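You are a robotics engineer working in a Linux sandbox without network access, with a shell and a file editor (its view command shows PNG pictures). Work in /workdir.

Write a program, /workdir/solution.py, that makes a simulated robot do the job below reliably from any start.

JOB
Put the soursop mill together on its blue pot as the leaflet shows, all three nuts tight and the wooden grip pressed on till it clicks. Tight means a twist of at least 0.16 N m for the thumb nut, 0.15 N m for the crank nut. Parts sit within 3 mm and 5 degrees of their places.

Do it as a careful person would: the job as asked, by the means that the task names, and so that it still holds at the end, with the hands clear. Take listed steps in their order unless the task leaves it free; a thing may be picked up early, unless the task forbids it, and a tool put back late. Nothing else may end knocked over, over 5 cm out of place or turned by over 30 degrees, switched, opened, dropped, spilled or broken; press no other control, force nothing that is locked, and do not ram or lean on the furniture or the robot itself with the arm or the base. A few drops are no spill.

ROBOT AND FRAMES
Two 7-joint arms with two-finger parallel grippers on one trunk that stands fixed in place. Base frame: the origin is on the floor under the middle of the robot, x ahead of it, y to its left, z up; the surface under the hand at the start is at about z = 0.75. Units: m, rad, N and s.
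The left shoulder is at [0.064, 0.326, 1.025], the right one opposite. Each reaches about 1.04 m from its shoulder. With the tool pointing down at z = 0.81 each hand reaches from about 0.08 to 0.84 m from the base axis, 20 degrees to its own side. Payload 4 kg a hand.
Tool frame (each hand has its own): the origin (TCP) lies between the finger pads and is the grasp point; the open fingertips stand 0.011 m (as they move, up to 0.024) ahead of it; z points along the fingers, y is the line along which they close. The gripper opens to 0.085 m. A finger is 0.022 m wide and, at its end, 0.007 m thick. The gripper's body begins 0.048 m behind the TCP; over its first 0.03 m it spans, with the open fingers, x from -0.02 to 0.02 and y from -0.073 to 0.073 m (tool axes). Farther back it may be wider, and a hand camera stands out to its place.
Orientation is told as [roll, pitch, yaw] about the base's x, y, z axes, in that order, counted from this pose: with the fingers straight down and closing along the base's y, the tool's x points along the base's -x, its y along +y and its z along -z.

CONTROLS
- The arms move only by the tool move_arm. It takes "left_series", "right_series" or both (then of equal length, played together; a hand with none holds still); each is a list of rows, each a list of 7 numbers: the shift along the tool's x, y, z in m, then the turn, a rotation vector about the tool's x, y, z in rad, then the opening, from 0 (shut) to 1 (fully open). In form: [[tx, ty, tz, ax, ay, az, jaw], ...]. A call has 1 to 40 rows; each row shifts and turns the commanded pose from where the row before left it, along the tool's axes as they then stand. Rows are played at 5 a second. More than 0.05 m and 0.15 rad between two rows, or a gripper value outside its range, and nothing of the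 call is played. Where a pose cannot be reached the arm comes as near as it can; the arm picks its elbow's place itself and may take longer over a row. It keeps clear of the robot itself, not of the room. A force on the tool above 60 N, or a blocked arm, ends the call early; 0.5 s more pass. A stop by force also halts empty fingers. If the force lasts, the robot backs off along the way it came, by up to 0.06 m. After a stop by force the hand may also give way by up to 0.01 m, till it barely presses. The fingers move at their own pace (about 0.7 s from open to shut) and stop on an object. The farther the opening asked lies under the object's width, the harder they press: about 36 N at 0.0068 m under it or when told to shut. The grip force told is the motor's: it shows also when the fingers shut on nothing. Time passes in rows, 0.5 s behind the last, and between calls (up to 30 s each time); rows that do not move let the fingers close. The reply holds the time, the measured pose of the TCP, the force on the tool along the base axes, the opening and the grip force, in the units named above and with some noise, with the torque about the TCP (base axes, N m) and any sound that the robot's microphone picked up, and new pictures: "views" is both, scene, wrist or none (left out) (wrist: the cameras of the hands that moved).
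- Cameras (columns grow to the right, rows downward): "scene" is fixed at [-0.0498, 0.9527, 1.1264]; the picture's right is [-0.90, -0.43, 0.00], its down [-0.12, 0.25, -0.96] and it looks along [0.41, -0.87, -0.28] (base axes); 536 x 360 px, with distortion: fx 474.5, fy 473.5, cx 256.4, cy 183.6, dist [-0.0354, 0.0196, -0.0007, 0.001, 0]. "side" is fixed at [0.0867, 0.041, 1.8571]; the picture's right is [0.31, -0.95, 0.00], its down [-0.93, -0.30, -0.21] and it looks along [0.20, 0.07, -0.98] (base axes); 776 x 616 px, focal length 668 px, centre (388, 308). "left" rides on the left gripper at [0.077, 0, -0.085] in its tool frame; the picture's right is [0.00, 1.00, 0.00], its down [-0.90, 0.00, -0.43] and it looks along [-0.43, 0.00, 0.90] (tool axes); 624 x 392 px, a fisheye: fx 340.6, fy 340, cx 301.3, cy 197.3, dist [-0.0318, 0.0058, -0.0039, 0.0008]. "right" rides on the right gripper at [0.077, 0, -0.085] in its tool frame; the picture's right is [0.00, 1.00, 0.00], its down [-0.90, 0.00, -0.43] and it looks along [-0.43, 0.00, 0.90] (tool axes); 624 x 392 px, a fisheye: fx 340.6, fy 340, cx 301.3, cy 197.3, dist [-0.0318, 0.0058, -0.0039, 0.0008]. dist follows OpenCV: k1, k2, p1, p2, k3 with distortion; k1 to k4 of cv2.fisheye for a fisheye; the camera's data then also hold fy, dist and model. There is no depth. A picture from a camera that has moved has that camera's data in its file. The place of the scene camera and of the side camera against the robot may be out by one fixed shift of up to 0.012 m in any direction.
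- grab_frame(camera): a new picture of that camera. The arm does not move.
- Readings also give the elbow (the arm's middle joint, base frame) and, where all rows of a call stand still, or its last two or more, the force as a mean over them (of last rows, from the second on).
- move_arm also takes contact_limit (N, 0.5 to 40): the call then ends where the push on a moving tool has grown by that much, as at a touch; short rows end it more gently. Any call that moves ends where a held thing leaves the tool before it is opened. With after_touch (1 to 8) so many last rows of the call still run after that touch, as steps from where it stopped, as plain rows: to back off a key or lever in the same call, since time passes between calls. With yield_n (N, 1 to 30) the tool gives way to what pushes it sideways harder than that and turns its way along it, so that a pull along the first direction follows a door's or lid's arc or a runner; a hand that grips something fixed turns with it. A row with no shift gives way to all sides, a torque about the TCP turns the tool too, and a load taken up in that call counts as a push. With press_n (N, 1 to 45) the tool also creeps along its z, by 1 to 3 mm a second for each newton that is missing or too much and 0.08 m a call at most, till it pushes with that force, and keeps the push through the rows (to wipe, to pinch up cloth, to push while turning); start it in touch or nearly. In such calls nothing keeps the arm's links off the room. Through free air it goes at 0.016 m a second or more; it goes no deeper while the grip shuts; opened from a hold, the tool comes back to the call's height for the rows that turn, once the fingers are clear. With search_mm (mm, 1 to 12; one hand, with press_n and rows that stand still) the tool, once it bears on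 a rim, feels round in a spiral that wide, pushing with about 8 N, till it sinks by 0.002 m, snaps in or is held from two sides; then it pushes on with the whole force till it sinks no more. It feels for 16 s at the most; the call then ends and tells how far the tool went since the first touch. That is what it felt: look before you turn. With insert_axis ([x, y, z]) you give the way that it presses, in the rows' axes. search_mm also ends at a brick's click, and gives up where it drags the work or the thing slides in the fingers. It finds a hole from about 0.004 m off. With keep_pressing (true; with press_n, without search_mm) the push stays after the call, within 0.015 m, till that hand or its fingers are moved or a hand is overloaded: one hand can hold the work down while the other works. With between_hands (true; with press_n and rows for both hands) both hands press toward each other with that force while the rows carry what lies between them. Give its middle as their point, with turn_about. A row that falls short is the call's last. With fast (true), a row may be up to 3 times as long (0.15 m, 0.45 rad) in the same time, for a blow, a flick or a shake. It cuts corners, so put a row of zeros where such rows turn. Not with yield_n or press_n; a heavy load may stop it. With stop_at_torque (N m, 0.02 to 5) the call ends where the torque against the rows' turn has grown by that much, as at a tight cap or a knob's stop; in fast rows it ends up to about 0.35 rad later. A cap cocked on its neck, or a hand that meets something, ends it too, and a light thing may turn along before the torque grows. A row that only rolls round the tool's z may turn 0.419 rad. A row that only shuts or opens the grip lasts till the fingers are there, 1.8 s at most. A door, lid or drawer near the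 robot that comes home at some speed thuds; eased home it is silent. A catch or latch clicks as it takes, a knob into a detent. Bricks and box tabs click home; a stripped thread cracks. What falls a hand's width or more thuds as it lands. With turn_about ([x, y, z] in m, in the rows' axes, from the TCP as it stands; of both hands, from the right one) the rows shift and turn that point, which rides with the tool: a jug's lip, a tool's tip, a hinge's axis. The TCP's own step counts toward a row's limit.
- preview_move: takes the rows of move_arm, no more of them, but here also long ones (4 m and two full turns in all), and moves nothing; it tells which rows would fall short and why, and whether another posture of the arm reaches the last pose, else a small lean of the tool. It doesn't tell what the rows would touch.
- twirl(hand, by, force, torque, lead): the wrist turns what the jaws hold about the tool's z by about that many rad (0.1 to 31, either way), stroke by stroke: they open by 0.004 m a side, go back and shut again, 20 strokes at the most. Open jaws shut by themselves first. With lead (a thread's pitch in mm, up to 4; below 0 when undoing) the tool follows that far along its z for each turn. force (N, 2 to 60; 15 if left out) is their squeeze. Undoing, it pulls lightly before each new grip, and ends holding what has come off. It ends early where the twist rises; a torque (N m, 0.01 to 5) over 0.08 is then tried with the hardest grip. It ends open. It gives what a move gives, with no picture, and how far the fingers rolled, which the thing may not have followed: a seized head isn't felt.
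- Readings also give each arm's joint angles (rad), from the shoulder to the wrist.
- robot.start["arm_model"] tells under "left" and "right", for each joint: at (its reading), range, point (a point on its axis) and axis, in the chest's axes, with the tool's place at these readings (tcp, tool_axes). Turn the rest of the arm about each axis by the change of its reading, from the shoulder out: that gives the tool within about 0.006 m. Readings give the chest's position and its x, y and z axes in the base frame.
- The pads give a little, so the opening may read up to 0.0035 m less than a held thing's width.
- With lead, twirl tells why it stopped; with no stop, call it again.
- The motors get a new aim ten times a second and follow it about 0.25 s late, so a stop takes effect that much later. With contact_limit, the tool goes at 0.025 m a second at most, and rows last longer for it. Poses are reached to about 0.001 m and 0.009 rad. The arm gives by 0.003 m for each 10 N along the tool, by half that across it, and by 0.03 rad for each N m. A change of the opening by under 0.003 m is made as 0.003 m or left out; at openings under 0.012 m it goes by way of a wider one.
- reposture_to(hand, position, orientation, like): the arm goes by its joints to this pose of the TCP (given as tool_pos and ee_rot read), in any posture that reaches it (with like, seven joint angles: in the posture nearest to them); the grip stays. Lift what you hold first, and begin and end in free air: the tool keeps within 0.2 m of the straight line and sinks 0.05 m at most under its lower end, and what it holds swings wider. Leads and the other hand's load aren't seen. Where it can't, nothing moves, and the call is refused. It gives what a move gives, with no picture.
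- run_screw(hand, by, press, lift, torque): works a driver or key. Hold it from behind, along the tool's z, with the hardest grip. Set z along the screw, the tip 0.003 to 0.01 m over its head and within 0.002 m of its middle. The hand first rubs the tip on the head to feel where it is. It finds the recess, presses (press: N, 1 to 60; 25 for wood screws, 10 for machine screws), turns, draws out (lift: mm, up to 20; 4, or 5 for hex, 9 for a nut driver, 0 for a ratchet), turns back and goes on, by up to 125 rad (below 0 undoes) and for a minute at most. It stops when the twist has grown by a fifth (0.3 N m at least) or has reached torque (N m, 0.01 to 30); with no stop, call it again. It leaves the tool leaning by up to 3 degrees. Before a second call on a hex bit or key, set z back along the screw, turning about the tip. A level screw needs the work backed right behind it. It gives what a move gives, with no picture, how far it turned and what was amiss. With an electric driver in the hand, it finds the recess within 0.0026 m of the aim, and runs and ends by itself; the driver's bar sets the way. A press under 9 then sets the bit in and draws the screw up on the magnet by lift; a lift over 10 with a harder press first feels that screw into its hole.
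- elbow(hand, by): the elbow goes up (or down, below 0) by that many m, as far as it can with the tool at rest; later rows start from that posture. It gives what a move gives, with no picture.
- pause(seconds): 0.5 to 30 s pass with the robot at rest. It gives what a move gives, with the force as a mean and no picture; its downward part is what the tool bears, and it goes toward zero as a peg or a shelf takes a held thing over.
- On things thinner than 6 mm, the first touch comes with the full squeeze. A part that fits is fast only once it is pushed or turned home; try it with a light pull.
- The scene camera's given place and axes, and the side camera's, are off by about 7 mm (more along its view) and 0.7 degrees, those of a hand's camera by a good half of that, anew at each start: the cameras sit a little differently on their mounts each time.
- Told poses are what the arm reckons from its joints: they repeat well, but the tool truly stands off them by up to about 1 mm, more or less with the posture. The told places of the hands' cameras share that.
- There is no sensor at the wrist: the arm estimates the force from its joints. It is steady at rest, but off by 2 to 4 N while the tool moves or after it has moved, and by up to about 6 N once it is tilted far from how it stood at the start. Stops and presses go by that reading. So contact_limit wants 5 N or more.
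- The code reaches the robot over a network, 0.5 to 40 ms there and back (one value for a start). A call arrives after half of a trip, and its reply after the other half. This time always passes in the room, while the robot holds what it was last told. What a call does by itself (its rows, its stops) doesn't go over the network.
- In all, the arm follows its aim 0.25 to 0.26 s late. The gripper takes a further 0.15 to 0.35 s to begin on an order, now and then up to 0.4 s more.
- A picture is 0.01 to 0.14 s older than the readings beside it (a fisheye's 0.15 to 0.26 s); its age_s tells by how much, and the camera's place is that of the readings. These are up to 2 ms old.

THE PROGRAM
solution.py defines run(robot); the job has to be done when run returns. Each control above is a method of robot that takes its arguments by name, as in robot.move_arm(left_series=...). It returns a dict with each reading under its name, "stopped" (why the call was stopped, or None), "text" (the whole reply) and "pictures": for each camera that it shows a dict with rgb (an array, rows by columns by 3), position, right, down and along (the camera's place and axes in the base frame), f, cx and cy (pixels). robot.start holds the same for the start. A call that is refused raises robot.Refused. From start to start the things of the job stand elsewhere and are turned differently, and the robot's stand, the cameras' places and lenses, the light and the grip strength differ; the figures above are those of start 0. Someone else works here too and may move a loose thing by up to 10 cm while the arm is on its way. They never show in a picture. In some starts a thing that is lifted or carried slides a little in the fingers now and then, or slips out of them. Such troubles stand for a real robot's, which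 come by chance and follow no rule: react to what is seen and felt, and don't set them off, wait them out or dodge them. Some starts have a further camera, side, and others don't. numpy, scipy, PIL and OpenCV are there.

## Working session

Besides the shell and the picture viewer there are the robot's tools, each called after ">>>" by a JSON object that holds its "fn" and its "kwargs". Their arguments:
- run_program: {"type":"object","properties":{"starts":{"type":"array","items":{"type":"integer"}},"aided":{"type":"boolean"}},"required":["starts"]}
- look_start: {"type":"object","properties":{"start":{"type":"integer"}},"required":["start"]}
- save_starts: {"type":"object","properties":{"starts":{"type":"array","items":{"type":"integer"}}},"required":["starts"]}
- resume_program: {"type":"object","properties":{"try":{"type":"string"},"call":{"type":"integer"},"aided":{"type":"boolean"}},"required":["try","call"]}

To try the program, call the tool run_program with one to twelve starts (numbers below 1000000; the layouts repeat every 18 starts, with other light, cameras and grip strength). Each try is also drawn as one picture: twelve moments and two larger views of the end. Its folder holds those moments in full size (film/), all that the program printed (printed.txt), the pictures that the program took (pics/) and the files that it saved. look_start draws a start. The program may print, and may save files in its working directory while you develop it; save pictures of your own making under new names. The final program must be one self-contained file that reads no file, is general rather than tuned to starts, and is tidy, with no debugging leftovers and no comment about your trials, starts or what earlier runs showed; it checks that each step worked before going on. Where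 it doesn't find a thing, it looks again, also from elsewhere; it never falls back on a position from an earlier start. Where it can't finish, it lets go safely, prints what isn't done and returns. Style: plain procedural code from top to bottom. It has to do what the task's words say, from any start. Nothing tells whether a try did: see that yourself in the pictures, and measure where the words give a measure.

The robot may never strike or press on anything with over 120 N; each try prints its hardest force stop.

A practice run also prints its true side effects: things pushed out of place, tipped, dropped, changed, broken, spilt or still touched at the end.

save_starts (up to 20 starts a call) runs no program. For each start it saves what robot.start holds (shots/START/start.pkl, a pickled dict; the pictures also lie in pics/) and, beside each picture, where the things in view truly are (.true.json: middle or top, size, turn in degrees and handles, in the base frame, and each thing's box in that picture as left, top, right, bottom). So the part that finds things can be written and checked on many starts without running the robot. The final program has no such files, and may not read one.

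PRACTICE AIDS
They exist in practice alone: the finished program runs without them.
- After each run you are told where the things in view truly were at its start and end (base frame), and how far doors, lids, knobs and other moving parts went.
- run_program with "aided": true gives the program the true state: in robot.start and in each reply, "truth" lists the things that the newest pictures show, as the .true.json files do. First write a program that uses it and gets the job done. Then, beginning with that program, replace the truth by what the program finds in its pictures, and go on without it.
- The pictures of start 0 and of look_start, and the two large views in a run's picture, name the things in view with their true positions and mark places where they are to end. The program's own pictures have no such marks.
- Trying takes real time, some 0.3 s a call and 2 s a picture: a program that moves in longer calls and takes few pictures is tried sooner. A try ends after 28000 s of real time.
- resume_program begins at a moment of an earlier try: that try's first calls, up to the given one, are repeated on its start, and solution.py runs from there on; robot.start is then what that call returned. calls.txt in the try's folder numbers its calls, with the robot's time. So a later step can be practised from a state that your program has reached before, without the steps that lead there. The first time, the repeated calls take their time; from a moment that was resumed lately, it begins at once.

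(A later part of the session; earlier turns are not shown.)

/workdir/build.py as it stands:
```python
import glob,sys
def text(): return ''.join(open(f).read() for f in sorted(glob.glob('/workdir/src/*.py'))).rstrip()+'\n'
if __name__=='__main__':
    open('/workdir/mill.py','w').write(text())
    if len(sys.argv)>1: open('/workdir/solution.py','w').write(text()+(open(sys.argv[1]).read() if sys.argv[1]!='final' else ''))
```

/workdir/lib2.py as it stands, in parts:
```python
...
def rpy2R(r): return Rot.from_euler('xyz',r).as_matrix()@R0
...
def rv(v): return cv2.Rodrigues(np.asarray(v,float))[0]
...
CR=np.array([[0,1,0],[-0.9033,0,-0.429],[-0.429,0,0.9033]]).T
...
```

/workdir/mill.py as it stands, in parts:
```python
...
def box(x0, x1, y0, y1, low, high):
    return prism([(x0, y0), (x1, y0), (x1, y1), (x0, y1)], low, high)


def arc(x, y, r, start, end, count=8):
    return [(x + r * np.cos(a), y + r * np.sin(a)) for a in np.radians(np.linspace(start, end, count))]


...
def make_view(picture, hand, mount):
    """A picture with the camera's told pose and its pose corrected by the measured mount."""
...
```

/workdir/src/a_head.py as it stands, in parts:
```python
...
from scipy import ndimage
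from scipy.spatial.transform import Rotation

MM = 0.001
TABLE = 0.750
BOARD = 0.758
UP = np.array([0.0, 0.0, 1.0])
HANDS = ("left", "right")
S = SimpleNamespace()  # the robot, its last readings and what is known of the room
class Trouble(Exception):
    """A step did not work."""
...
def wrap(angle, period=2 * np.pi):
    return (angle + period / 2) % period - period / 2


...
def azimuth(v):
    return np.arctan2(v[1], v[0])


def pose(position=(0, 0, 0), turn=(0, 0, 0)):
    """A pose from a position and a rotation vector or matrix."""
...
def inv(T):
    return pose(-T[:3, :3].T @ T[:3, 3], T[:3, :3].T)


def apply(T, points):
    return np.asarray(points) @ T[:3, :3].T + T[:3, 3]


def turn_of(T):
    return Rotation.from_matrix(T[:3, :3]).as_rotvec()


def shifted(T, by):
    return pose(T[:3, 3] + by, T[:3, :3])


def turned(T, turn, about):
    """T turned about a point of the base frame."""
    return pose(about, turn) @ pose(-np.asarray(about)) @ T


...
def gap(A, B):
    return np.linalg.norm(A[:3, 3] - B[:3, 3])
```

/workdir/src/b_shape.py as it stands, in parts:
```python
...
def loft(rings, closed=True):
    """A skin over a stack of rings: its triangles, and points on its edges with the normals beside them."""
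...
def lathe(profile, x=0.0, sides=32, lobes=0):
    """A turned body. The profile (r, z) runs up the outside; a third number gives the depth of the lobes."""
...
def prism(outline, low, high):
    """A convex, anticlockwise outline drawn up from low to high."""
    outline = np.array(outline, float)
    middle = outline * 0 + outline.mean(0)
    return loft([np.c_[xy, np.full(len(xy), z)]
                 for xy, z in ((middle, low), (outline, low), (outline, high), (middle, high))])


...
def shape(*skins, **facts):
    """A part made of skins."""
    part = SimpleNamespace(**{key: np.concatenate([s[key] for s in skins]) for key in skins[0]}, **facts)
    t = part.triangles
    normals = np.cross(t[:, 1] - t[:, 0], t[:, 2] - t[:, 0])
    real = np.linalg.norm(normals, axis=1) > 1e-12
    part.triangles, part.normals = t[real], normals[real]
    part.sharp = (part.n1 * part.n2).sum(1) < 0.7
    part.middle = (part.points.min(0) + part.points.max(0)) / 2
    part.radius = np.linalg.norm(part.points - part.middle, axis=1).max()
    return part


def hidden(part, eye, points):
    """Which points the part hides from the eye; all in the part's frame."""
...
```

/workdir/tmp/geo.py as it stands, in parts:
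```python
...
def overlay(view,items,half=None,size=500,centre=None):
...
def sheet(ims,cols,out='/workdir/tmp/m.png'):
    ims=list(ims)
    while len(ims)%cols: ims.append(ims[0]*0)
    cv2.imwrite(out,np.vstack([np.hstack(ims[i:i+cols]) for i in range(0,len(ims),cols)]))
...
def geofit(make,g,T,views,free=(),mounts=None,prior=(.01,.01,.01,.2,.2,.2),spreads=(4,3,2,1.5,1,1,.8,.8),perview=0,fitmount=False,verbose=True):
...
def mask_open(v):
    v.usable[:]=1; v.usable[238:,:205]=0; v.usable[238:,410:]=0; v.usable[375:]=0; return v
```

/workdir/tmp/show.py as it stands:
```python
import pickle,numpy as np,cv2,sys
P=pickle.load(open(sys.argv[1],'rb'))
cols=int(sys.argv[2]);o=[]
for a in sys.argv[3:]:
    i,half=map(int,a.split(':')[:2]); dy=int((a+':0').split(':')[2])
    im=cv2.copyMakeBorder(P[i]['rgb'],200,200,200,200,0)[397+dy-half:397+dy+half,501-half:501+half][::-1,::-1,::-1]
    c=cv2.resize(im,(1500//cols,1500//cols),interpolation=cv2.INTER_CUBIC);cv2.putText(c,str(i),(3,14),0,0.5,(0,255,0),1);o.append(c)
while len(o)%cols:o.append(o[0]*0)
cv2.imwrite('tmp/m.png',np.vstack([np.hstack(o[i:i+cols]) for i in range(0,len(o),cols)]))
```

View /workdir/tmp/m.png

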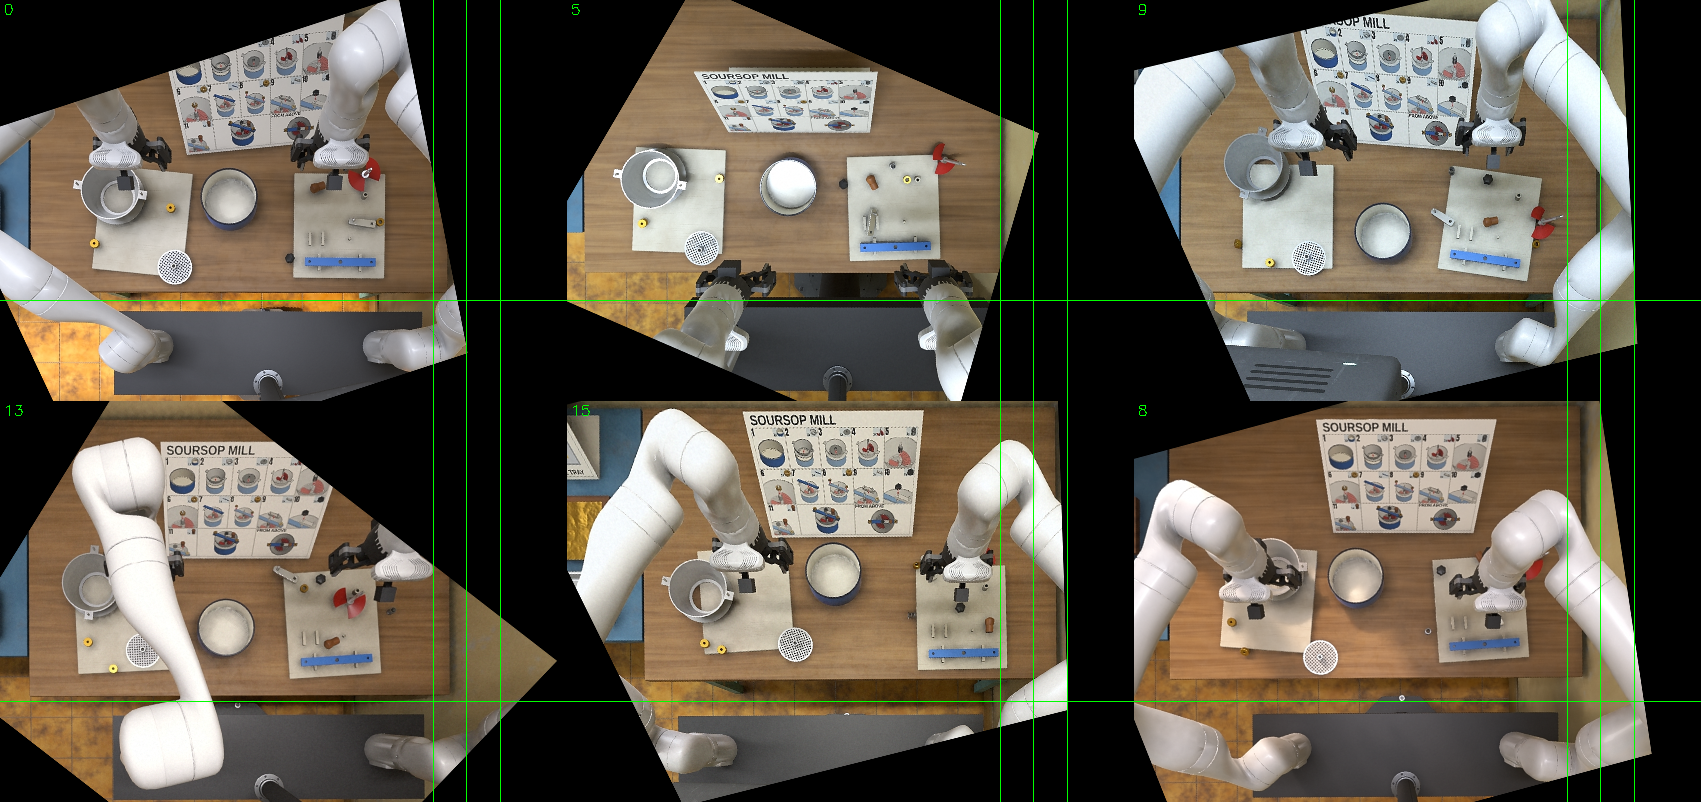

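```bash
cd /workdir
cat > src/f_arm.py <<'E'
# ---------------------------------------------------------------- arms

DOWN = pose(turn=(0, np.pi, 0))
OPEN = 0.085
CAMERA = pose([0.077, 0, -0.0845], [[0, -0.9033, -0.429], [1, 0, 0], [0, -0.429, 0.9033]])


def note(reply):
    S.now.update(reply)
    return reply


def reading(hand, name):
    return np.array(S.now[f"{hand}_{name}"], float)


def tool(hand):
    """The measured pose of the TCP."""
    turn = Rotation.from_euler("xyz", reading(hand, "ee_rot")).as_matrix()
    return pose(reading(hand, "tool_pos"), turn @ DOWN[:3, :3])


def down_at(position, yaw=np.pi):
    return pose(position, UP * yaw) @ DOWN


def reach_of_tips(width):
    """How far the fingertips stand ahead of the TCP at this opening."""
    return np.sqrt(0.05715 ** 2 - (width / 2 - 0.0049) ** 2) - 0.0321


def forward(hand, joints):
    """The tool's pose, and a point and the direction of each joint's axis."""
    model = S.arms[hand]
    R, t = np.eye(3), np.zeros(3)
    points, axes = [], []
    for axis, point, change in zip(model["axis"], model["point"], joints - model["at"]):
        points.append(R @ point + t)
        axes.append(R @ axis)
        R = R @ cv2.Rodrigues(axis * change)[0]
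        t = points[-1] - R @ point
    chest = np.array(S.now["chest position"])
    return pose(R @ model["tcp"] + t + chest, R @ model["tool_axes"].T), np.array(points) + chest, np.array(axes)


def solve_joints(hand, goal, joints, free=np.ones(7)):
    """The joint angles that reach the goal with the least change, or None."""
    for _ in range(20):
        T, points, axes = forward(hand, joints)
        error = np.r_[goal[:3, 3] - T[:3, 3], 0.3 * turn_of(goal @ inv(T))]
        if np.abs(error).max() < 2e-4:
            return joints
        J = np.c_[np.cross(axes, T[:3, 3] - points), 0.3 * axes].T * free
        step = J.T @ np.linalg.solve(J @ J.T + 2e-5 * np.eye(6), error)
        joints = joints + step * min(1.0, 0.6 / np.abs(step).max())
    return None


def allowed(hand, joints, margin=0.08):
    """Within the joints' ranges, with the elbow high and the links off the wall."""
    low, high = S.arms[hand]["range"].T
    if joints is None or (joints < low + margin).any() or (joints > high - margin).any():
        return False
    points = forward(hand, joints)[1]
    return points[3:, 1].min() > S.wall + 0.075 and points[3:6, 2].min() > TABLE + 0.15


def posture(hand, goal):
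    """(strain, joints) of an easy elbow-up posture for the goal, or None."""
    shoulder = forward(hand, S.arms[hand]["at"])[1][1]
    wrist = apply(goal, [0, 0, -0.3094]) - shoulder
    if not 0.25 < np.linalg.norm(wrist) < 0.7325:
        return None
    best = None
    for swivel in (0.0, 0.5, -0.5, 1.0, -1.0):
        if best and best[0] < abs(swivel) + 0.3:
            break
        seed = np.array([azimuth(wrist) * S.arms[hand]["axis"][0, 2], 0.6, swivel, 1.4, 0.0, 1.1, 0.0])
        seed[6] = -turn_of(inv(forward(hand, seed)[0]) @ goal)[2]
        found = solve_joints(hand, goal, seed, np.array([1, 1, 0, 1, 1, 1, 1]))
        if found is None:
            continue
        for joints in (wrap(found), wrap(found * [1, 1, 1, 1, 1, -1, 1] + [0, 0, 0, 0, np.pi, 0, np.pi])):
            strain = (abs(swivel) + 0.5 * abs(joints[4]) + 4 * max(0, 0.35 - abs(joints[5]))
                      + 2 * max(0, abs(joints[6]) - 2.4) + 2 * max(0, 0.45 - joints[3]))
            if allowed(hand, joints) and (best is None or strain < best[0]):
                best = (strain, joints)
    return best


def between(A, B, count):
    """Even steps from A (left out) to B."""
    turn = turn_of(B @ inv(A))
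    return [shifted(turned(A, turn * s, A[:3, 3]), (B[:3, 3] - A[:3, 3]) * s) for s in np.arange(1, count + 1) / count]


def step_count(A, B, shift=0.04, turn=0.13):
    return int(max(1, np.ceil(gap(A, B) / shift), np.ceil(np.linalg.norm(turn_of(inv(A) @ B)) / turn)))


def follow(hand, joints, goal):
    """The joints at the end of a straight move to the goal, or None if the arm cannot keep to it."""
    start = forward(hand, joints)[0]
    for T in between(start, goal, step_count(start, goal, 0.06, 0.3)):
        joints = solve_joints(hand, T, joints)
        if not allowed(hand, joints, 0.04):
            return None
    return joints


# ---------------------------------------------------------------- keeping clear

def hand_boxes(width):
    """Boxes (low corner, high corner) around the half of the hand with y > 0, in the tool's frame."""
    y, tip = width / 2 / MM, reach_of_tips(width) / MM
    return MM * np.array([
        [[-11, y, tip - 38], [11, y + 7.5, tip]],
        [[-11, y, tip - 38], [11, y + 14, tip - 10]],
        [[-19, y, tip - 55], [19, y + 28, tip - 32]],
        [[-20, y * 0.8, -70], [20, max(y + 33, 54), tip - 52]],
        [[-20, 0, -100], [20, 64 + y / 4.5, -48]],
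        [[-44, 0, -320], [44, 44, -70]],
        [[55, 0, -125], [100, 20, -66]],
        [[0, 0, -180], [95, 50, -120]]])


def corners(boxes):
    pick = np.array([[i, j, k] for i in (0, 1) for j in (0, 1) for k in (0, 1)])
    half = boxes[:, pick, [0, 1, 2]].reshape(-1, 3)
    return np.r_[half, half * [1, -1, 1]]


def floor_under(points):
    """The height of the table, or of a board, under each point."""
    height = np.full(len(points), TABLE)
    for name in ("left board", "right board"):
        if name in S.places:
            height[(np.abs(apply(inv(S.places[name]), points)[:, :2]) < [0.158, 0.138]).all(1)] = BOARD
    return height


def obstacles(*left_out):
    """Points on all the things whose places are known."""
    clouds = [apply(T, PARTS[name].cloud) for name, T in S.places.items() if name not in left_out]
    return np.vstack(clouds + [np.zeros((1, 3))])


def distance_to_hand(T, width, points):
    local = apply(inv(T), points)
    local = local[(np.abs(local[:, :2]) < 0.15).all(1) & (local[:, 2] < 0.08)]
    local[:, 1] = np.abs(local[:, 1])
    boxes = hand_boxes(width)
    outside = np.maximum(np.maximum(boxes[:, None, 0] - local, local - boxes[:, None, 1]), 0)
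    return np.sqrt((outside ** 2).sum(2).min(initial=0.05 ** 2))


def clearance(T, width, points):
    """The least distance from the hand at T to the points, the wall and the table."""
    outer = apply(T, corners(hand_boxes(width)))
    return min(distance_to_hand(T, width, points), outer[:, 1].min() - S.wall, (outer[:, 2] - floor_under(outer)).min())


def way_is_clear(hand, poses, margin=0.012):
    """Whether the hand, with what it holds, keeps off everything at each of the poses."""
    points = obstacles()
    name, grasp = S.held[hand] or (None, None)
    for T in poses:
        if clearance(T, S.opening[hand] if name is None else reading(hand, "grip_width"), points) < margin:
            return False
        if name:
            load = apply(T @ grasp, PARTS[name].cloud)
            near = points[(np.abs(points - load.mean(0)) < np.ptp(load, axis=0) + 0.03).all(1)]
            if load[:, 2].min() < BOARD + margin or len(near) and cKDTree(near).query(load[::3])[0].min() < margin:
                return False
    return True


# ---------------------------------------------------------------- moving

def play(hand, poses, **options):
    """Take the hand through the poses, one row each. Returns why it was stopped, or None."""
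    for first in range(0, len(poses), 40):
        rows = []
        for T in poses[first:first + 40]:
            step = inv(S.aim[hand]) @ T
            rows.append([*map(float, step[:3, 3]), *map(float, turn_of(step)), float(S.opening[hand] / OPEN)])
            S.aim[hand] = T
        reply = note(S.robot.move_arm(**{hand + "_series": rows}, views="none", **options))
        if reply["stopped"] or "press_n" in options or "yield_n" in options:
            S.aim[hand] = tool(hand)
        if reply["stopped"]:
            return reply["stopped"]
    return None


def move(hand, goal, step=0.04, **options):
    """A straight move. Returns why it was stopped, or None."""
    return play(hand, between(S.aim[hand], goal, step_count(S.aim[hand], goal, step)), **options)


def rest(seconds=0.5):
    note(S.robot.pause(seconds=seconds))


def move_exactly(hand, goal, step=0.04, within=0.3 * MM):
    """A straight move through free air, corrected until the readings agree with the goal."""
    for _ in range(4):
        stopped = move(hand, goal, step)
        if stopped:
            raise Trouble(f"the {hand} hand met something: {stopped}")
        rest()
        S.aim[hand] = tool(hand)
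        if gap(goal, tool(hand)) < within:
            break


def set_opening(hand, width):
    """Open or shut the fingers; returns the width that they come to."""
    S.opening[hand] = float(np.clip(width, 0, OPEN))
    play(hand, [S.aim[hand]] * 3)
    return float(reading(hand, "grip_width"))


def swing(hand, goal, joints):
    """Go to the goal by the joints."""
    angles = Rotation.from_matrix(goal[:3, :3] @ DOWN[:3, :3]).as_euler("xyz")
    try:
        reply = note(S.robot.reposture_to(hand=hand, position=goal[:3, 3].tolist(), orientation=angles.tolist(),
                                          like=joints.tolist()))
    except S.robot.Refused:
        return False
    S.aim[hand] = tool(hand)
    if reply["stopped"]:
        raise Trouble(f"the {hand} arm met something: {reply['stopped']}")
    return True


def travel(hand, goal):
    """Go to the goal in an easy posture, rising on the way as far as is needed to keep clear."""
    start, here = tool(hand), reading(hand, "joint angles")
    last = posture(hand, goal)
    if last is None:
        raise Trouble(f"the {hand} hand cannot reach {goal[:3, 3].round(3)}")
    straight = follow(hand, here, goal) if step_count(start, goal) < 14 else None
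    if (straight is not None and np.abs(straight - last[1]).max() < 0.4
            and way_is_clear(hand, between(start, goal, 2 * step_count(start, goal))[:-1])):
        return move_exactly(hand, goal, within=3 * MM)
    for height in min(start[2, 3], goal[2, 3]) + np.array([0, 0.03, 0.06, 0.1, 0.14, 0.19, 0.25]):
        raised, over = (shifted(T, UP * max(0, height - T[2, 3])) for T in (start, goal))
        first, second = follow(hand, here, raised), follow(hand, last[1], over)
        if gap(start, raised) < MM:
            first = here
        if first is None or second is None:
            continue
        way = np.linspace(first, second, int(np.abs(second - first).max() / 0.06) + 3)[1:-1]
        if not way_is_clear(hand, [forward(hand, joints)[0] for joints in way]):
            continue
        if gap(start, raised) > MM:
            move_exactly(hand, raised, within=5 * MM)
        if swing(hand, over, second):
            return move_exactly(hand, goal, within=3 * MM) if gap(goal, over) > MM else rest()
        start, here = tool(hand), reading(hand, "joint angles")
    raise Trouble(f"no clear way for the {hand} hand to {goal[:3, 3].round(3)}")


def begin(robot):
    S.robot, S.now = robot, dict(robot.start)
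    S.arms = {hand: {key: np.array(value, float) for key, value in robot.start["arm_model"][hand].items()}
              for hand in HANDS}
    S.aim = {hand: tool(hand) for hand in HANDS}
    S.opening = {hand: OPEN for hand in HANDS}
    S.held = {hand: None for hand in HANDS}
    S.mount = {hand: np.eye(4) for hand in HANDS}
    S.places = {}
    S.wall = -0.49


E
sed -i 's/^from scipy.spatial.transform import Rotation/from scipy.spatial import cKDTree\n&/' src/a_head.py
python3 - <<'E'
s=open('/workdir/src/b_shape.py').read()
s=s.replace("""    return part


def hidden""","""    part.cloud = part.points[np.unique(np.round(part.points / (0.002 + part.radius / 30)), axis=0, return_index=True)[1]]
    return part


def hidden""")
open('/workdir/src/b_shape.py','w').write(s)
E
echo 'PARTS = {}

' > src/c_parts.py; python3 build.py
cat > solution.py <<'E'
import sys,pickle; sys.path.insert(0,'/workdir')
from mill import *
np.set_printoptions(precision=3,suppress=True,linewidth=200)
PICS=[]
def snap(h,tag):
    rest(); p=dict(S.robot.grab_frame(camera=h)['pictures'][h]); p.update(tag=tag,hand=h,tool={k:tool(k) for k in HANDS},q=reading(h,'joint angles'),width={k:float(reading(k,'grip_width')) for k in HANDS}); PICS.append(p)
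    v=make_view(p,h,np.eye(4)); X=inv(tool(h))@v.told; print(len(PICS)-1,tag,h,X[:3,3]*1000,turn_of(X@inv(CAMERA))*1000)
def camera_at(target,yaw,off,dist):
    T=down_at((0,0,0),yaw)@pose(turn=(0,0.4434-off,0)); C=T@CAMERA
    return shifted(T,target-C[:3,2]*dist-C[:3,3])
def run(robot):
    begin(robot)
    tr={}
    for t in robot.start['truth']: tr.setdefault(t['name'],[]).append(t)
    c=lambda n,i=0: np.array(tr[n][i]['centre'])
    home={'left':down_at([0.35,0.5,1.06]),'right':down_at([0.35,-0.36,1.06])}
    pot=c('enamel catch pot')+[0,0,0.035]
    for h in HANDS: travel(h,home[h])
    for h in HANDS:
        for yaw,off in ((90,40),(180,40),(270,40),(270,5),(90,5)):
            try: travel(h,camera_at(pot,np.radians(yaw),np.radians(off),0.2)); snap(h,'pot')
            except Trouble as e: print(e)
        travel(h,home[h])
    def show(h,name,pickT,w,centre,dist=0.15):
        o='left' if h=='right' else 'right'; sg=1 if h=='left' else -1
        travel(h,shifted(pickT,UP*0.12)); set_opening(h,w)
        move_exactly(h,shifted(pickT,UP*0.05)); snap(h,name+' before')
        move_exactly(h,pickT,0.01); print(name,'pick err',(tool(h)[:3,3]-pickT[:3,3])*1000)
        print('width',set_opening(h,0),S.now[h+'_gripper_force'])
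        move_exactly(h,shifted(pickT,UP*0.15),0.02,0.003); snap(h,name+' held')
        local=apply(inv(pickT),centre)
        spot=np.array([0.46,sg*0.2,1.0])
        T=down_at((0,0,0),sg*np.pi/2+np.pi*(name=='x')); T=shifted(T,spot-apply(T,local))
        T=down_at((0,0,0),np.pi); T=shifted(T,spot-apply(T,local))
        travel(h,T); print('force',reading(h,'wrist_force'))
        for off in (80,110):
            travel(o,camera_at(spot,-sg*np.pi/2*-1,np.radians(off),dist)); snap(o,name+' side')
        move_exactly(h,turned(T,UP*1.2,spot),within=0.003); snap(o,name+' side')
        move(o,shifted(tool(o),[0,-sg*0.1,0.03])); travel(o,home[o])
        travel(h,shifted(pickT,UP*0.12)); move(h,shifted(pickT,UP*0.0005),0.01); set_opening(h,w); move(h,shifted(pickT,UP*0.12))
    def top(p,ztip,w,yaw=np.pi): return down_at([p[0],p[1],ztip+reach_of_tips(w)],yaw)
    jobs=[('left','nut',top(c('thumb nut'),0.766,0.025),0.045,c('thumb nut'),0.15),
          ('left','sieve',top(c('sieve disc'),0.765,0.015),0.04,c('sieve disc'),0.17),
          ('right','rotor',top(c('red paddle rotor'),0.815,0.01),0.04,c('red paddle rotor')-[0,0,0.02],0.17),
          ('right','bush',top(c('brass bush'),0.760,0.022),0.04,c('brass bush'),0.15),
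          ('right','cnut',top(c('crank nut'),0.767,0.028),0.048,c('crank nut'),0.15),
          ('right','crank',top(c('crank arm'),0.760,0.02,np.radians(tr['crank arm'][0]['yaw'])),0.04,c('crank arm'),0.16)]
    hp=c('mill hopper'); 
    jobs.append(('left','hopper',top(hp+[0,-0.074,0],0.803,0.008),0.03,hp-[0,0,0.02],0.24))
    for j in jobs:
        try: show(*j)
        except Trouble as e: print('TROUBLE',j[1],e); break
    pickle.dump(PICS,open('pics.pkl','wb'))
E
```

```text
(no output)
```

>>> {"fn": "run_program", "kwargs": {"starts": [13], "aided": true}}

```text
start 13: the program ran to its end; ended at 332 s after 232 calls; force stops 0; side effects: mill bush is still touched; picture: runs/006_start13/film.png
truly, at the start (base frame, m): enamel catch pot middle [0.405, 0.134, 0.785], turned -16.0 degrees; mill hopper middle [0.531, 0.505, 0.799], turned 175.0 degrees; sieve disc middle [0.353, 0.37, 0.768], turned -87.0 degrees; red paddle rotor middle [0.489, -0.228, 0.809], turned 5.0 degrees; coil spring middle [0.465, -0.356, 0.761], turned 50.0 degrees; brass bush middle [0.532, -0.101, 0.763], turned -175.0 degrees; bridge bar middle [0.321, -0.191, 0.771], turned -87.0 degrees; crank arm middle [0.572, -0.046, 0.773], turned 63.0 degrees; thumb nut middle [0.299, 0.456, 0.766], turned 77.0 degrees; thumb nut middle [0.376, 0.529, 0.766], turned -162.0 degrees; crank nut middle [0.557, -0.148, 0.767], turned -178.0 degrees; wooden crank grip middle [0.371, -0.177, 0.771], turned -66.0 degrees; soursop mill parts board middle [0.431, -0.185, 0.764], turned -87.0 degrees; soursop mill parts board middle [0.446, 0.434, 0.754], turned -87.0 degrees; soursop mill leaflet middle [0.72, 0.091, 0.883], turned -90.0 degrees
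truly, at the end (base frame, m): enamel catch pot middle [0.405, 0.134, 0.785], turned -16.0 degrees; mill hopper middle [0.531, 0.505, 0.799], turned 175.0 degrees; sieve disc middle [0.354, 0.37, 0.768], turned -88.0 degrees; red paddle rotor middle [0.487, -0.215, 0.808], turned 6.0 degrees; coil spring middle [0.465, -0.356, 0.761], turned 50.0 degrees; brass bush middle [0.458, -0.199, 0.999], turned -176.0 degrees; bridge bar middle [0.321, -0.191, 0.771], turned -87.0 degrees; crank arm middle [0.572, -0.046, 0.773], turned 63.0 degrees; thumb nut middle [0.358, 0.447, 0.766], turned 79.0 degrees; thumb nut middle [0.376, 0.529, 0.766], turned -162.0 degrees; crank nut middle [0.557, -0.148, 0.767], turned -178.0 degrees; wooden crank grip middle [0.376, -0.174, 0.771], turned 12.0 degrees; soursop mill parts board middle [0.431, -0.185, 0.764], turned -87.0 degrees; soursop mill leaflet middle [0.72, 0.091, 0.883], turned -90.0 degrees
0 pot left [ 77.302   0.5   -84.429] [-0.122 -0.853  1.578]
1 pot left [ 76.628   0.289 -84.254] [-0.432 -3.409 -0.298]
2 pot left [ 76.794  -0.184 -84.4  ] [ 0.946 -0.705  0.765]
3 pot left [ 76.397  -0.598 -84.363] [ 0.055 -0.728  0.932]
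4 pot left [ 77.181   0.696 -83.983] [-1.525 -1.054  0.28 ]
5 pot right [ 76.957  -0.054 -84.77 ] [-1.582 -2.079  0.432]
6 pot right [ 76.925   0.385 -84.713] [ 0.202 -2.605  0.791]
7 pot right [ 76.78    0.086 -84.9  ] [-0.233 -1.433 -0.461]
8 pot right [ 76.866   0.432 -85.015] [ 0.142 -0.607  1.113]
9 pot right [ 77.117  -0.639 -84.618] [-1.969 -1.145 -0.875]
10 nut before left [ 76.23    0.406 -84.054] [-0.883 -2.782  1.22 ]
nut pick err [-0.6    0.1    0.458]
width 0.0 28.8
11 nut held left [ 76.356   0.443 -84.471] [ 0.222 -1.116 -0.005]
force [-2.1 -0.3 -1.4]
12 nut side right [ 76.814  -0.178 -84.746] [ 0.459 -0.9    1.393]
13 nut side right [ 76.798   0.033 -84.658] [-0.113 -1.481  1.013]
14 nut side right [ 76.698   0.134 -84.667] [-0.167 -1.481  1.058]
15 sieve before left [ 76.131   0.378 -84.254] [ 1.232 -1.979  0.998]
sieve pick err [-0.3    0.6    0.109]
width 0.016 35.4
16 sieve held left [ 76.262   0.354 -84.605] [-0.492 -1.885  1.015]
force [ 0.   0.3 -1. ]
17 sieve side right [ 76.772  -0.219 -84.561] [ 0.003 -1.352  0.925]
18 sieve side right [ 76.907  -0.342 -84.558] [-0.968 -1.94   1.123]
19 sieve side right [ 76.818  -0.173 -84.668] [ 0.816 -1.942  1.163]
20 rotor before right [ 77.199   0.477 -84.8  ] [ 0.587 -2.682  0.516]
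rotor pick err [ 0.8  -0.1  -0.65]
width 0.01 35.5
21 rotor held right [ 77.1     0.177 -84.8  ] [ 0.303 -2.325  0.614]
force [ 0.4 -1.9  0.6]
22 rotor side left [ 76.935  -0.365 -84.445] [ 1.042 -1.746 -0.653]
23 rotor side left [ 77.449  -0.384 -84.259] [ 2.091 -0.299 -1.134]
24 rotor side left [ 77.542  -0.641 -84.279] [-0.899 -1.303 -1.249]
25 bush before right [ 76.855   0.085 -84.67 ] [-0.502 -2.015  0.433]
bush pick err [ 0.6    0.    -0.324]
width 0.0224 36.0
26 bush held right [ 76.874  -0.241 -84.348] [-1.226 -2.461 -0.311]
force [-1.  -1.7  2.1]
TROUBLE bush no clear way for the left hand to [ 0.46  -0.166  1.04 ]
```

```bash
cd /workdir/tmp; cat > g4.py <<'E'
from geo import *
import lib2
P=pickle.load(open('/workdir/runs/005_start0/pics.pkl','rb'))
c=np.array([.479,.113,.82]);k=0;E=[]
for i,t in enumerate((5,25,45)):
    yaws=(60,120,180,240,300)
    for y in (yaws[::-1] if i%2 else yaws):
        R=lib2.rpy2R([0,0,np.radians(y)])@lib2.rv([0,-(np.radians(t)-0.4434),0]); p=c-R@lib2.CR[:,2]*.19-R@lib2.CAM
        v=make_view(P[k],'left',np.eye(4));k+=1
        X=inv(pose(p,R))@v.told; E.append(np.r_[X[:3,3]*1000,turn_of(X@inv(CAMERA))*1000])
print('camera vs command',np.mean(E,0),np.std(E,0))
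P=pickle.load(open('/workdir/runs/006_start13/pics.pkl','rb'))
E=[np.r_[(inv(p['tool'][p['hand']])@make_view(p,'',np.eye(4)).told)[:3,3]*1000,turn_of(inv(p['tool'][p['hand']])@make_view(p,'',np.eye(4)).told@inv(CAMERA))*1000] for p in P]
print('camera vs reading',np.mean(E,0),np.std(E,0))
def pot(r=77.2,b=2.35,z=67.7): return shape(lathe(arc(r,z,b,-90,270,17),sides=96))
mounts={}
for mode in ('tool','cam'):
  for h,ids in (('left',range(5)),('right',range(5,10))):
    V=[mask_open(make_view(P[i],h,np.eye(4))) for i in ids]
    if mode=='tool':
        for v,i in zip(V,ids): v.pose=P[i]['tool'][h]@CAMERA
    g,T,M,acc=geofit(pot,{},pose([.405,.134,.75]),V,[],fitmount=True,spreads=(8,8,6,6,4,4,3,3,2,2),prior=(.01,.01,.01,1e-5,1e-5,1e-5),verbose=False)
    g,T,M2,acc=geofit(pot,g,T,V,[],fitmount=True,perview=0.7,prior=(.01,.01,.01,1e-5,1e-5,1e-5),verbose=False)
    M=M@M2; print(mode,h,T[:3,3]*1000,M[:3,3]*1000,np.degrees(turn_of(M)),acc.std(0)*1000); mounts[h]=M
pickle.dump(mounts,open('mounts13.pkl','wb'))
E
python3 g4.py; cd ..; python3 tmp/show.py runs/006_start13/pics.pkl 3 17:110 18:110 16:190 22:130 23:130 24:130 21:190 26:100:90 25:100:60
```

```text
camera vs command [ 76.823   0.285 -84.067   0.118  -1.919   1.193] [0.572 0.481 0.298 2.26  2.643 2.686]
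camera vs reading [ 76.84    0.032 -84.529  -0.111  -1.641   0.458] [0.345 0.377 0.248 0.913 0.75  0.787]
tool left [405.757 133.831 750.952] [ 0.695 -2.014  1.239] [-0.691  0.431 -0.08 ] [0.183 0.123 0.306 0.134 0.119 0.059]
tool right [405.237 133.484 750.06 ] [ 2.282 -0.472 -0.031] [-0.209  0.291 -0.198] [0.117 0.085 0.177 0.075 0.112 0.099]
cam left [405.125 133.5   750.674] [ 1.67  -1.976  1.3  ] [-0.592  0.148  0.244] [0.255 0.14  0.217 0.136 0.129 0.022]
cam right [405.313 133.394 750.671] [ 2.176 -0.307 -0.327] [-0.09   0.282 -0.239] [0.033 0.077 0.162 0.123 0.155 0.134]
```

View /workdir/tmp/m.png

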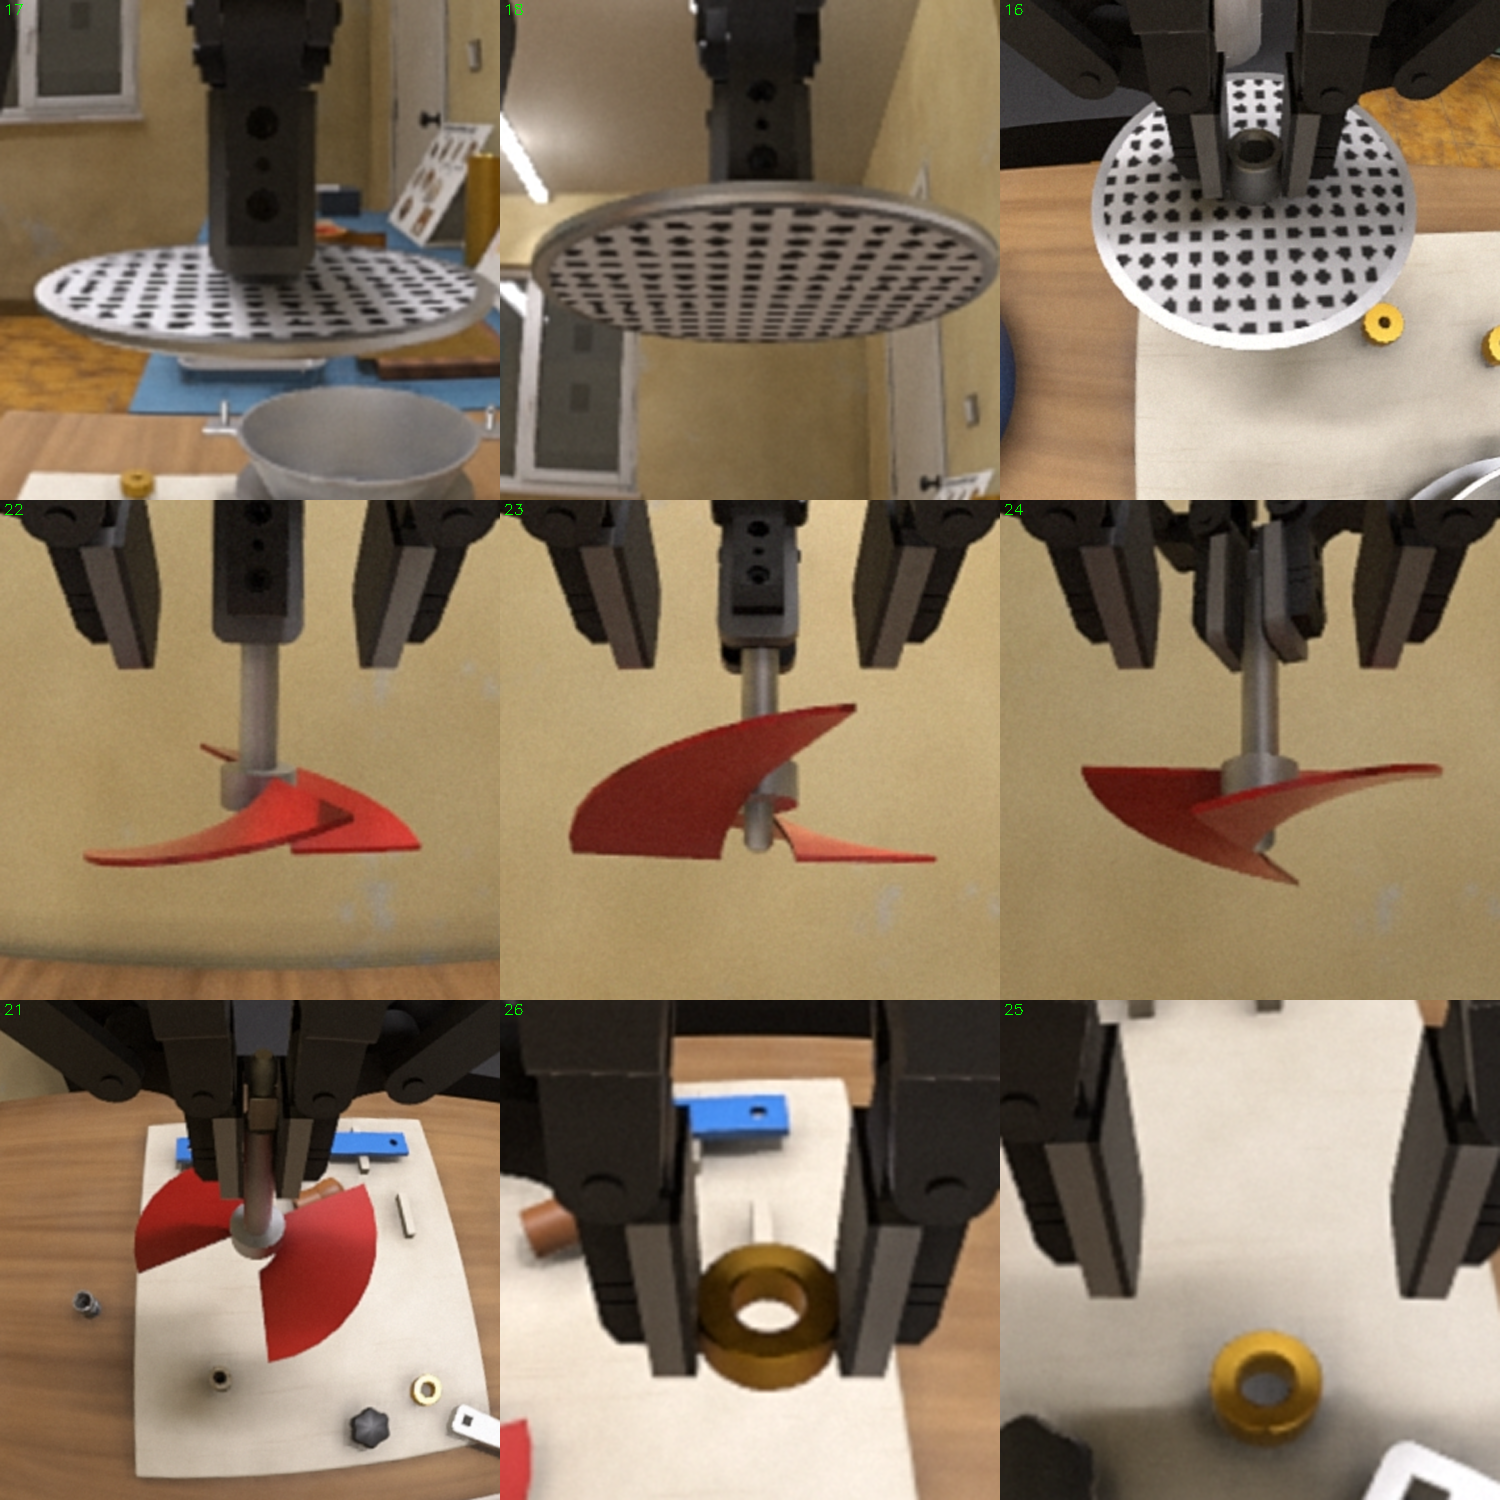

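```bash
cd /workdir/tmp; cat > g5.py <<'E'
from geo import *
import inspect
P=pickle.load(open('/workdir/runs/005_start0/pics.pkl','rb'))
M=pickle.load(open('mounts0.pkl','rb'))
def views(ids): return [mask_open(make_view(P[i],P[i]['hand'],M[P[i]['hand']])) for i in ids]
def disc(r,z,x=0,sides=24): return lathe([(r,z+0.02),(0,z+0.02)],x=x,sides=sides)
def hopper(ro=81.3,ri=78.3,zr=65.7,l1=51.7,l0=43.6,zl=6,fr=84,fz=18,ex=102,ew=11.4,ez=65.6,sx=89.6,sr=2.9,sz=82.6,zc=14):
    sk=[lathe([(l0,zl-3),(l1+3,zl-3),(l1+3,fz-2),(fr,fz-2),(fr,fz),(l1+5,fz),(ro,zr),(ri,zr),(l1,zc),(l1,zl),(l0,zl),(l0,zl-3)],sides=96)]
    for s in (1,-1):
        a,b=sorted((s*ro,s*ex)); sk+=[box(a,b,-ew,ew,ez-3,ez),lathe([(sr,ez),(sr,sz-1),(sr-1,sz),(0,sz)],x=s*sx,sides=16)]
    return shape(*sk)
def sieve(r=51,t=4,ri=47,b=8,h=20,bi=5.5,hi=3.7,hz=18):
    return shape(lathe([(0,0),(r,0),(r,t),(b,t)],sides=64),lathe([(b,t),(b,h),(bi,h),(hi,hz),(hi,10),(0,10)]))
def paddle(a0,a1,r0,r1,z0,z1,t):
    a=np.radians(np.linspace(a0,a1,13)); z=np.linspace(z0,z1,13)
    return loft([np.c_[r*np.cos(a),r*np.sin(a),z+dz] for r,dz in((r0,0),(r1,0),(r1,t),(r0,t),(r0,0))],closed=False)
def rotor(a0=0,a1=110,r1=47.5,z0=0,z1=24,cr=10,c0=17,c1=27,sr=5,s1=81,q=3.5,q1=92,tr=3,top=103,qa=0,pr=3,p0=3):
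    sq=[(q*2**.5*np.cos(a),q*2**.5*np.sin(a)) for a in np.radians(qa+45+np.arange(4)*90)]
    return shape(paddle(a0,a1,9,r1,z0,z1,2),paddle(a0+180,a1+180,9,r1,z0,z1,2),
      lathe([(0,p0),(pr,p0),(pr,c0),(cr,c0),(cr,c1),(sr,c1),(sr,s1),(0,s1)],sides=24),prism(sq,s1,q1),lathe([(tr,q1),(tr,top-1),(tr-1,top),(0,top)],sides=16))
def bush(r=11.2,ri=5.7,h=9): return shape(lathe([(ri,0),(r,0),(r,h),(ri,h),(ri,0)]))
def spring(r=8.6,ri=6.6,h=21.5): return shape(lathe([(ri,0),(r,0),(r,h),(ri,h),(ri,0)]))
def nut(r=12.5,ri=3.5,z=5,h=16,s=7): return shape(lathe([(0,0),(s,0),(s,z),(r,z),(r,h),(ri,h),(ri,h-4),(0,h-4)]))
def cnut(r=15,d=2.5,z=6,z2=13.5,r2=13.5,z3=17,h=18,s=7): return shape(lathe([(0,0),(s,0),(s,z),(r,z,d),(r,z2,d),(r2,z3,d),(0,h)],sides=48,lobes=6))
def grip(r=10.5,z1=21,r1=13.2,z2=32,r2=13.3,z3=37,r3=9,z4=41,h=42,ri=3.8): return shape(lathe([(0,5),(ri,5),(ri,0),(r-1,0),(r,1),(r,z1),(r1,z2),(r2,z3),(r3,z4),(0,h)]))
def crank(w=10.5,x0=-11,x1=67,c=5,t=9,px=55,pr=4,h=30,q=3.7):
    o=arc(x1-w,0,w,-90,90,13)+arc(x0+c,w-c,c,90,180,5)+arc(x0+c,c-w,c,180,270,5)
    return shape(prism(o,0,t),box(-q,q,-q,q,t,t+.02),lathe([(pr,t),(pr,h-1.5),(pr-1.5,h),(0,h)],x=px,sides=20))
def bar(L=103,w=12,t=6,r=6,x=90,e=4): return shape(box(-L,L,-w,w,0,t),disc(r,t),disc(e,t,x),disc(e,t,-x))
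def dflt(f): return {k:v.default for k,v in inspect.signature(f).parameters.items()}
FLAT=(.01,.01,1e-6,1e-5,1e-5,.1); SP=(3,3,2,2,1.5,1.5,1,1,1,.8,.8)
def mid(part,c,R): T=pose((0,0,0),R); return shifted(T,np.array(c)-apply(T,part.middle))
def go(f,ids,T,show,free=None,prior=FLAT,V=None,size=375,first=(8,6,5,4,3)):
    g=dflt(f); V=V or views(ids); print(f.__name__)
    _,T,_,_=geofit(f,g,T,V,[],prior=prior,spreads=first,verbose=False)
    g,T,_,_=geofit(f,g,T,V,list(g) if free is None else free,prior=prior,spreads=SP,perview=0.3)
    return [overlay(V[i],[(f(**g),T)],size=size) for i in show]
rz=lambda d:[0,0,np.radians(d)]
if __name__=='__main__':
    ims=[]
    ims+=go(hopper,range(15,25),pose([.4942,.4424,.758],rz(-98.6)),[7],first=(1,))
    ims+=go(sieve,range(25,30),pose([.292,.277,.758]),[3])
    ims+=go(nut,range(30,31),pose([.463,.287,.758]),[],free=['r','ri'])
    ims+=go(nut,range(32,35),pose([.454,.292,.758]),[2],free=['r','ri','h','z'])
    ims+=go(bar,range(59,64),pose([.306,-.209,.768],rz(-90)),[3])
    ims+=go(spring,range(64,70),pose([.558,-.181,.758]),[4])
    ims+=go(bush,range(70,75),pose([.425,-.328,.758]),[3])
    ims+=go(crank,range(75,80),mid(crank(),[.422,-.274,.773],rz(82)),[0,3])
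    sheet(ims,4)
E
python3 g5.py | grep -v rms
```

```text
hopper
pos [494.146 442.384 758.   ] tilt 0.0 yaw -98.57 {'ro': 81.59, 'ri': 78.34, 'zr': 65.78, 'l1': 52.24, 'l0': 43.86, 'zl': 3.93, 'fr': 82.45, 'fz': 22.83, 'ex': 101.95, 'ew': 11.47, 'ez': 65.35, 'sx': 89.69, 'sr': 2.84, 'sz': 82.57, 'zc': 13.23}
sieve
pos [291.443 275.961 757.997] tilt 0.0 yaw -0.48 {'r': 51.1, 't': 1.29, 'ri': 47.0, 'b': 7.73, 'h': 18.29, 'bi': 5.24, 'hi': 5.25, 'hz': 18.34}
nut
pos [462.88 285.79 758.  ] tilt 0.0 yaw 1.87 {'r': 12.06, 'ri': 3.93}
nut
pos [454.268 291.523 757.998] tilt 0.0 yaw 1.24 {'r': 12.66, 'ri': 3.08, 'h': 15.19, 'z': 5.56}
bar
pos [ 305.524 -209.283  768.   ] tilt 0.0 yaw -90.51 {'L': 102.38, 'w': 11.84, 't': 5.59, 'r': 5.79, 'x': 89.47, 'e': 3.69}
spring
pos [ 557.866 -181.398  758.   ] tilt 0.0 yaw 5.65 {'r': 8.29, 'ri': 6.92, 'h': 20.46}
bush
pos [ 424.653 -328.33   757.999] tilt 0.0 yaw 4.81 {'r': 11.0, 'ri': 6.23, 'h': 9.13}
crank
pos [ 417.95  -302.023  758.004] tilt 0.0 yaw 82.13 {'w': 9.74, 'x0': -10.7, 'x1': 67.34, 'c': 3.64, 't': 11.88, 'px': 55.53, 'pr': 3.89, 'h': 29.84, 'q': 3.93}
```

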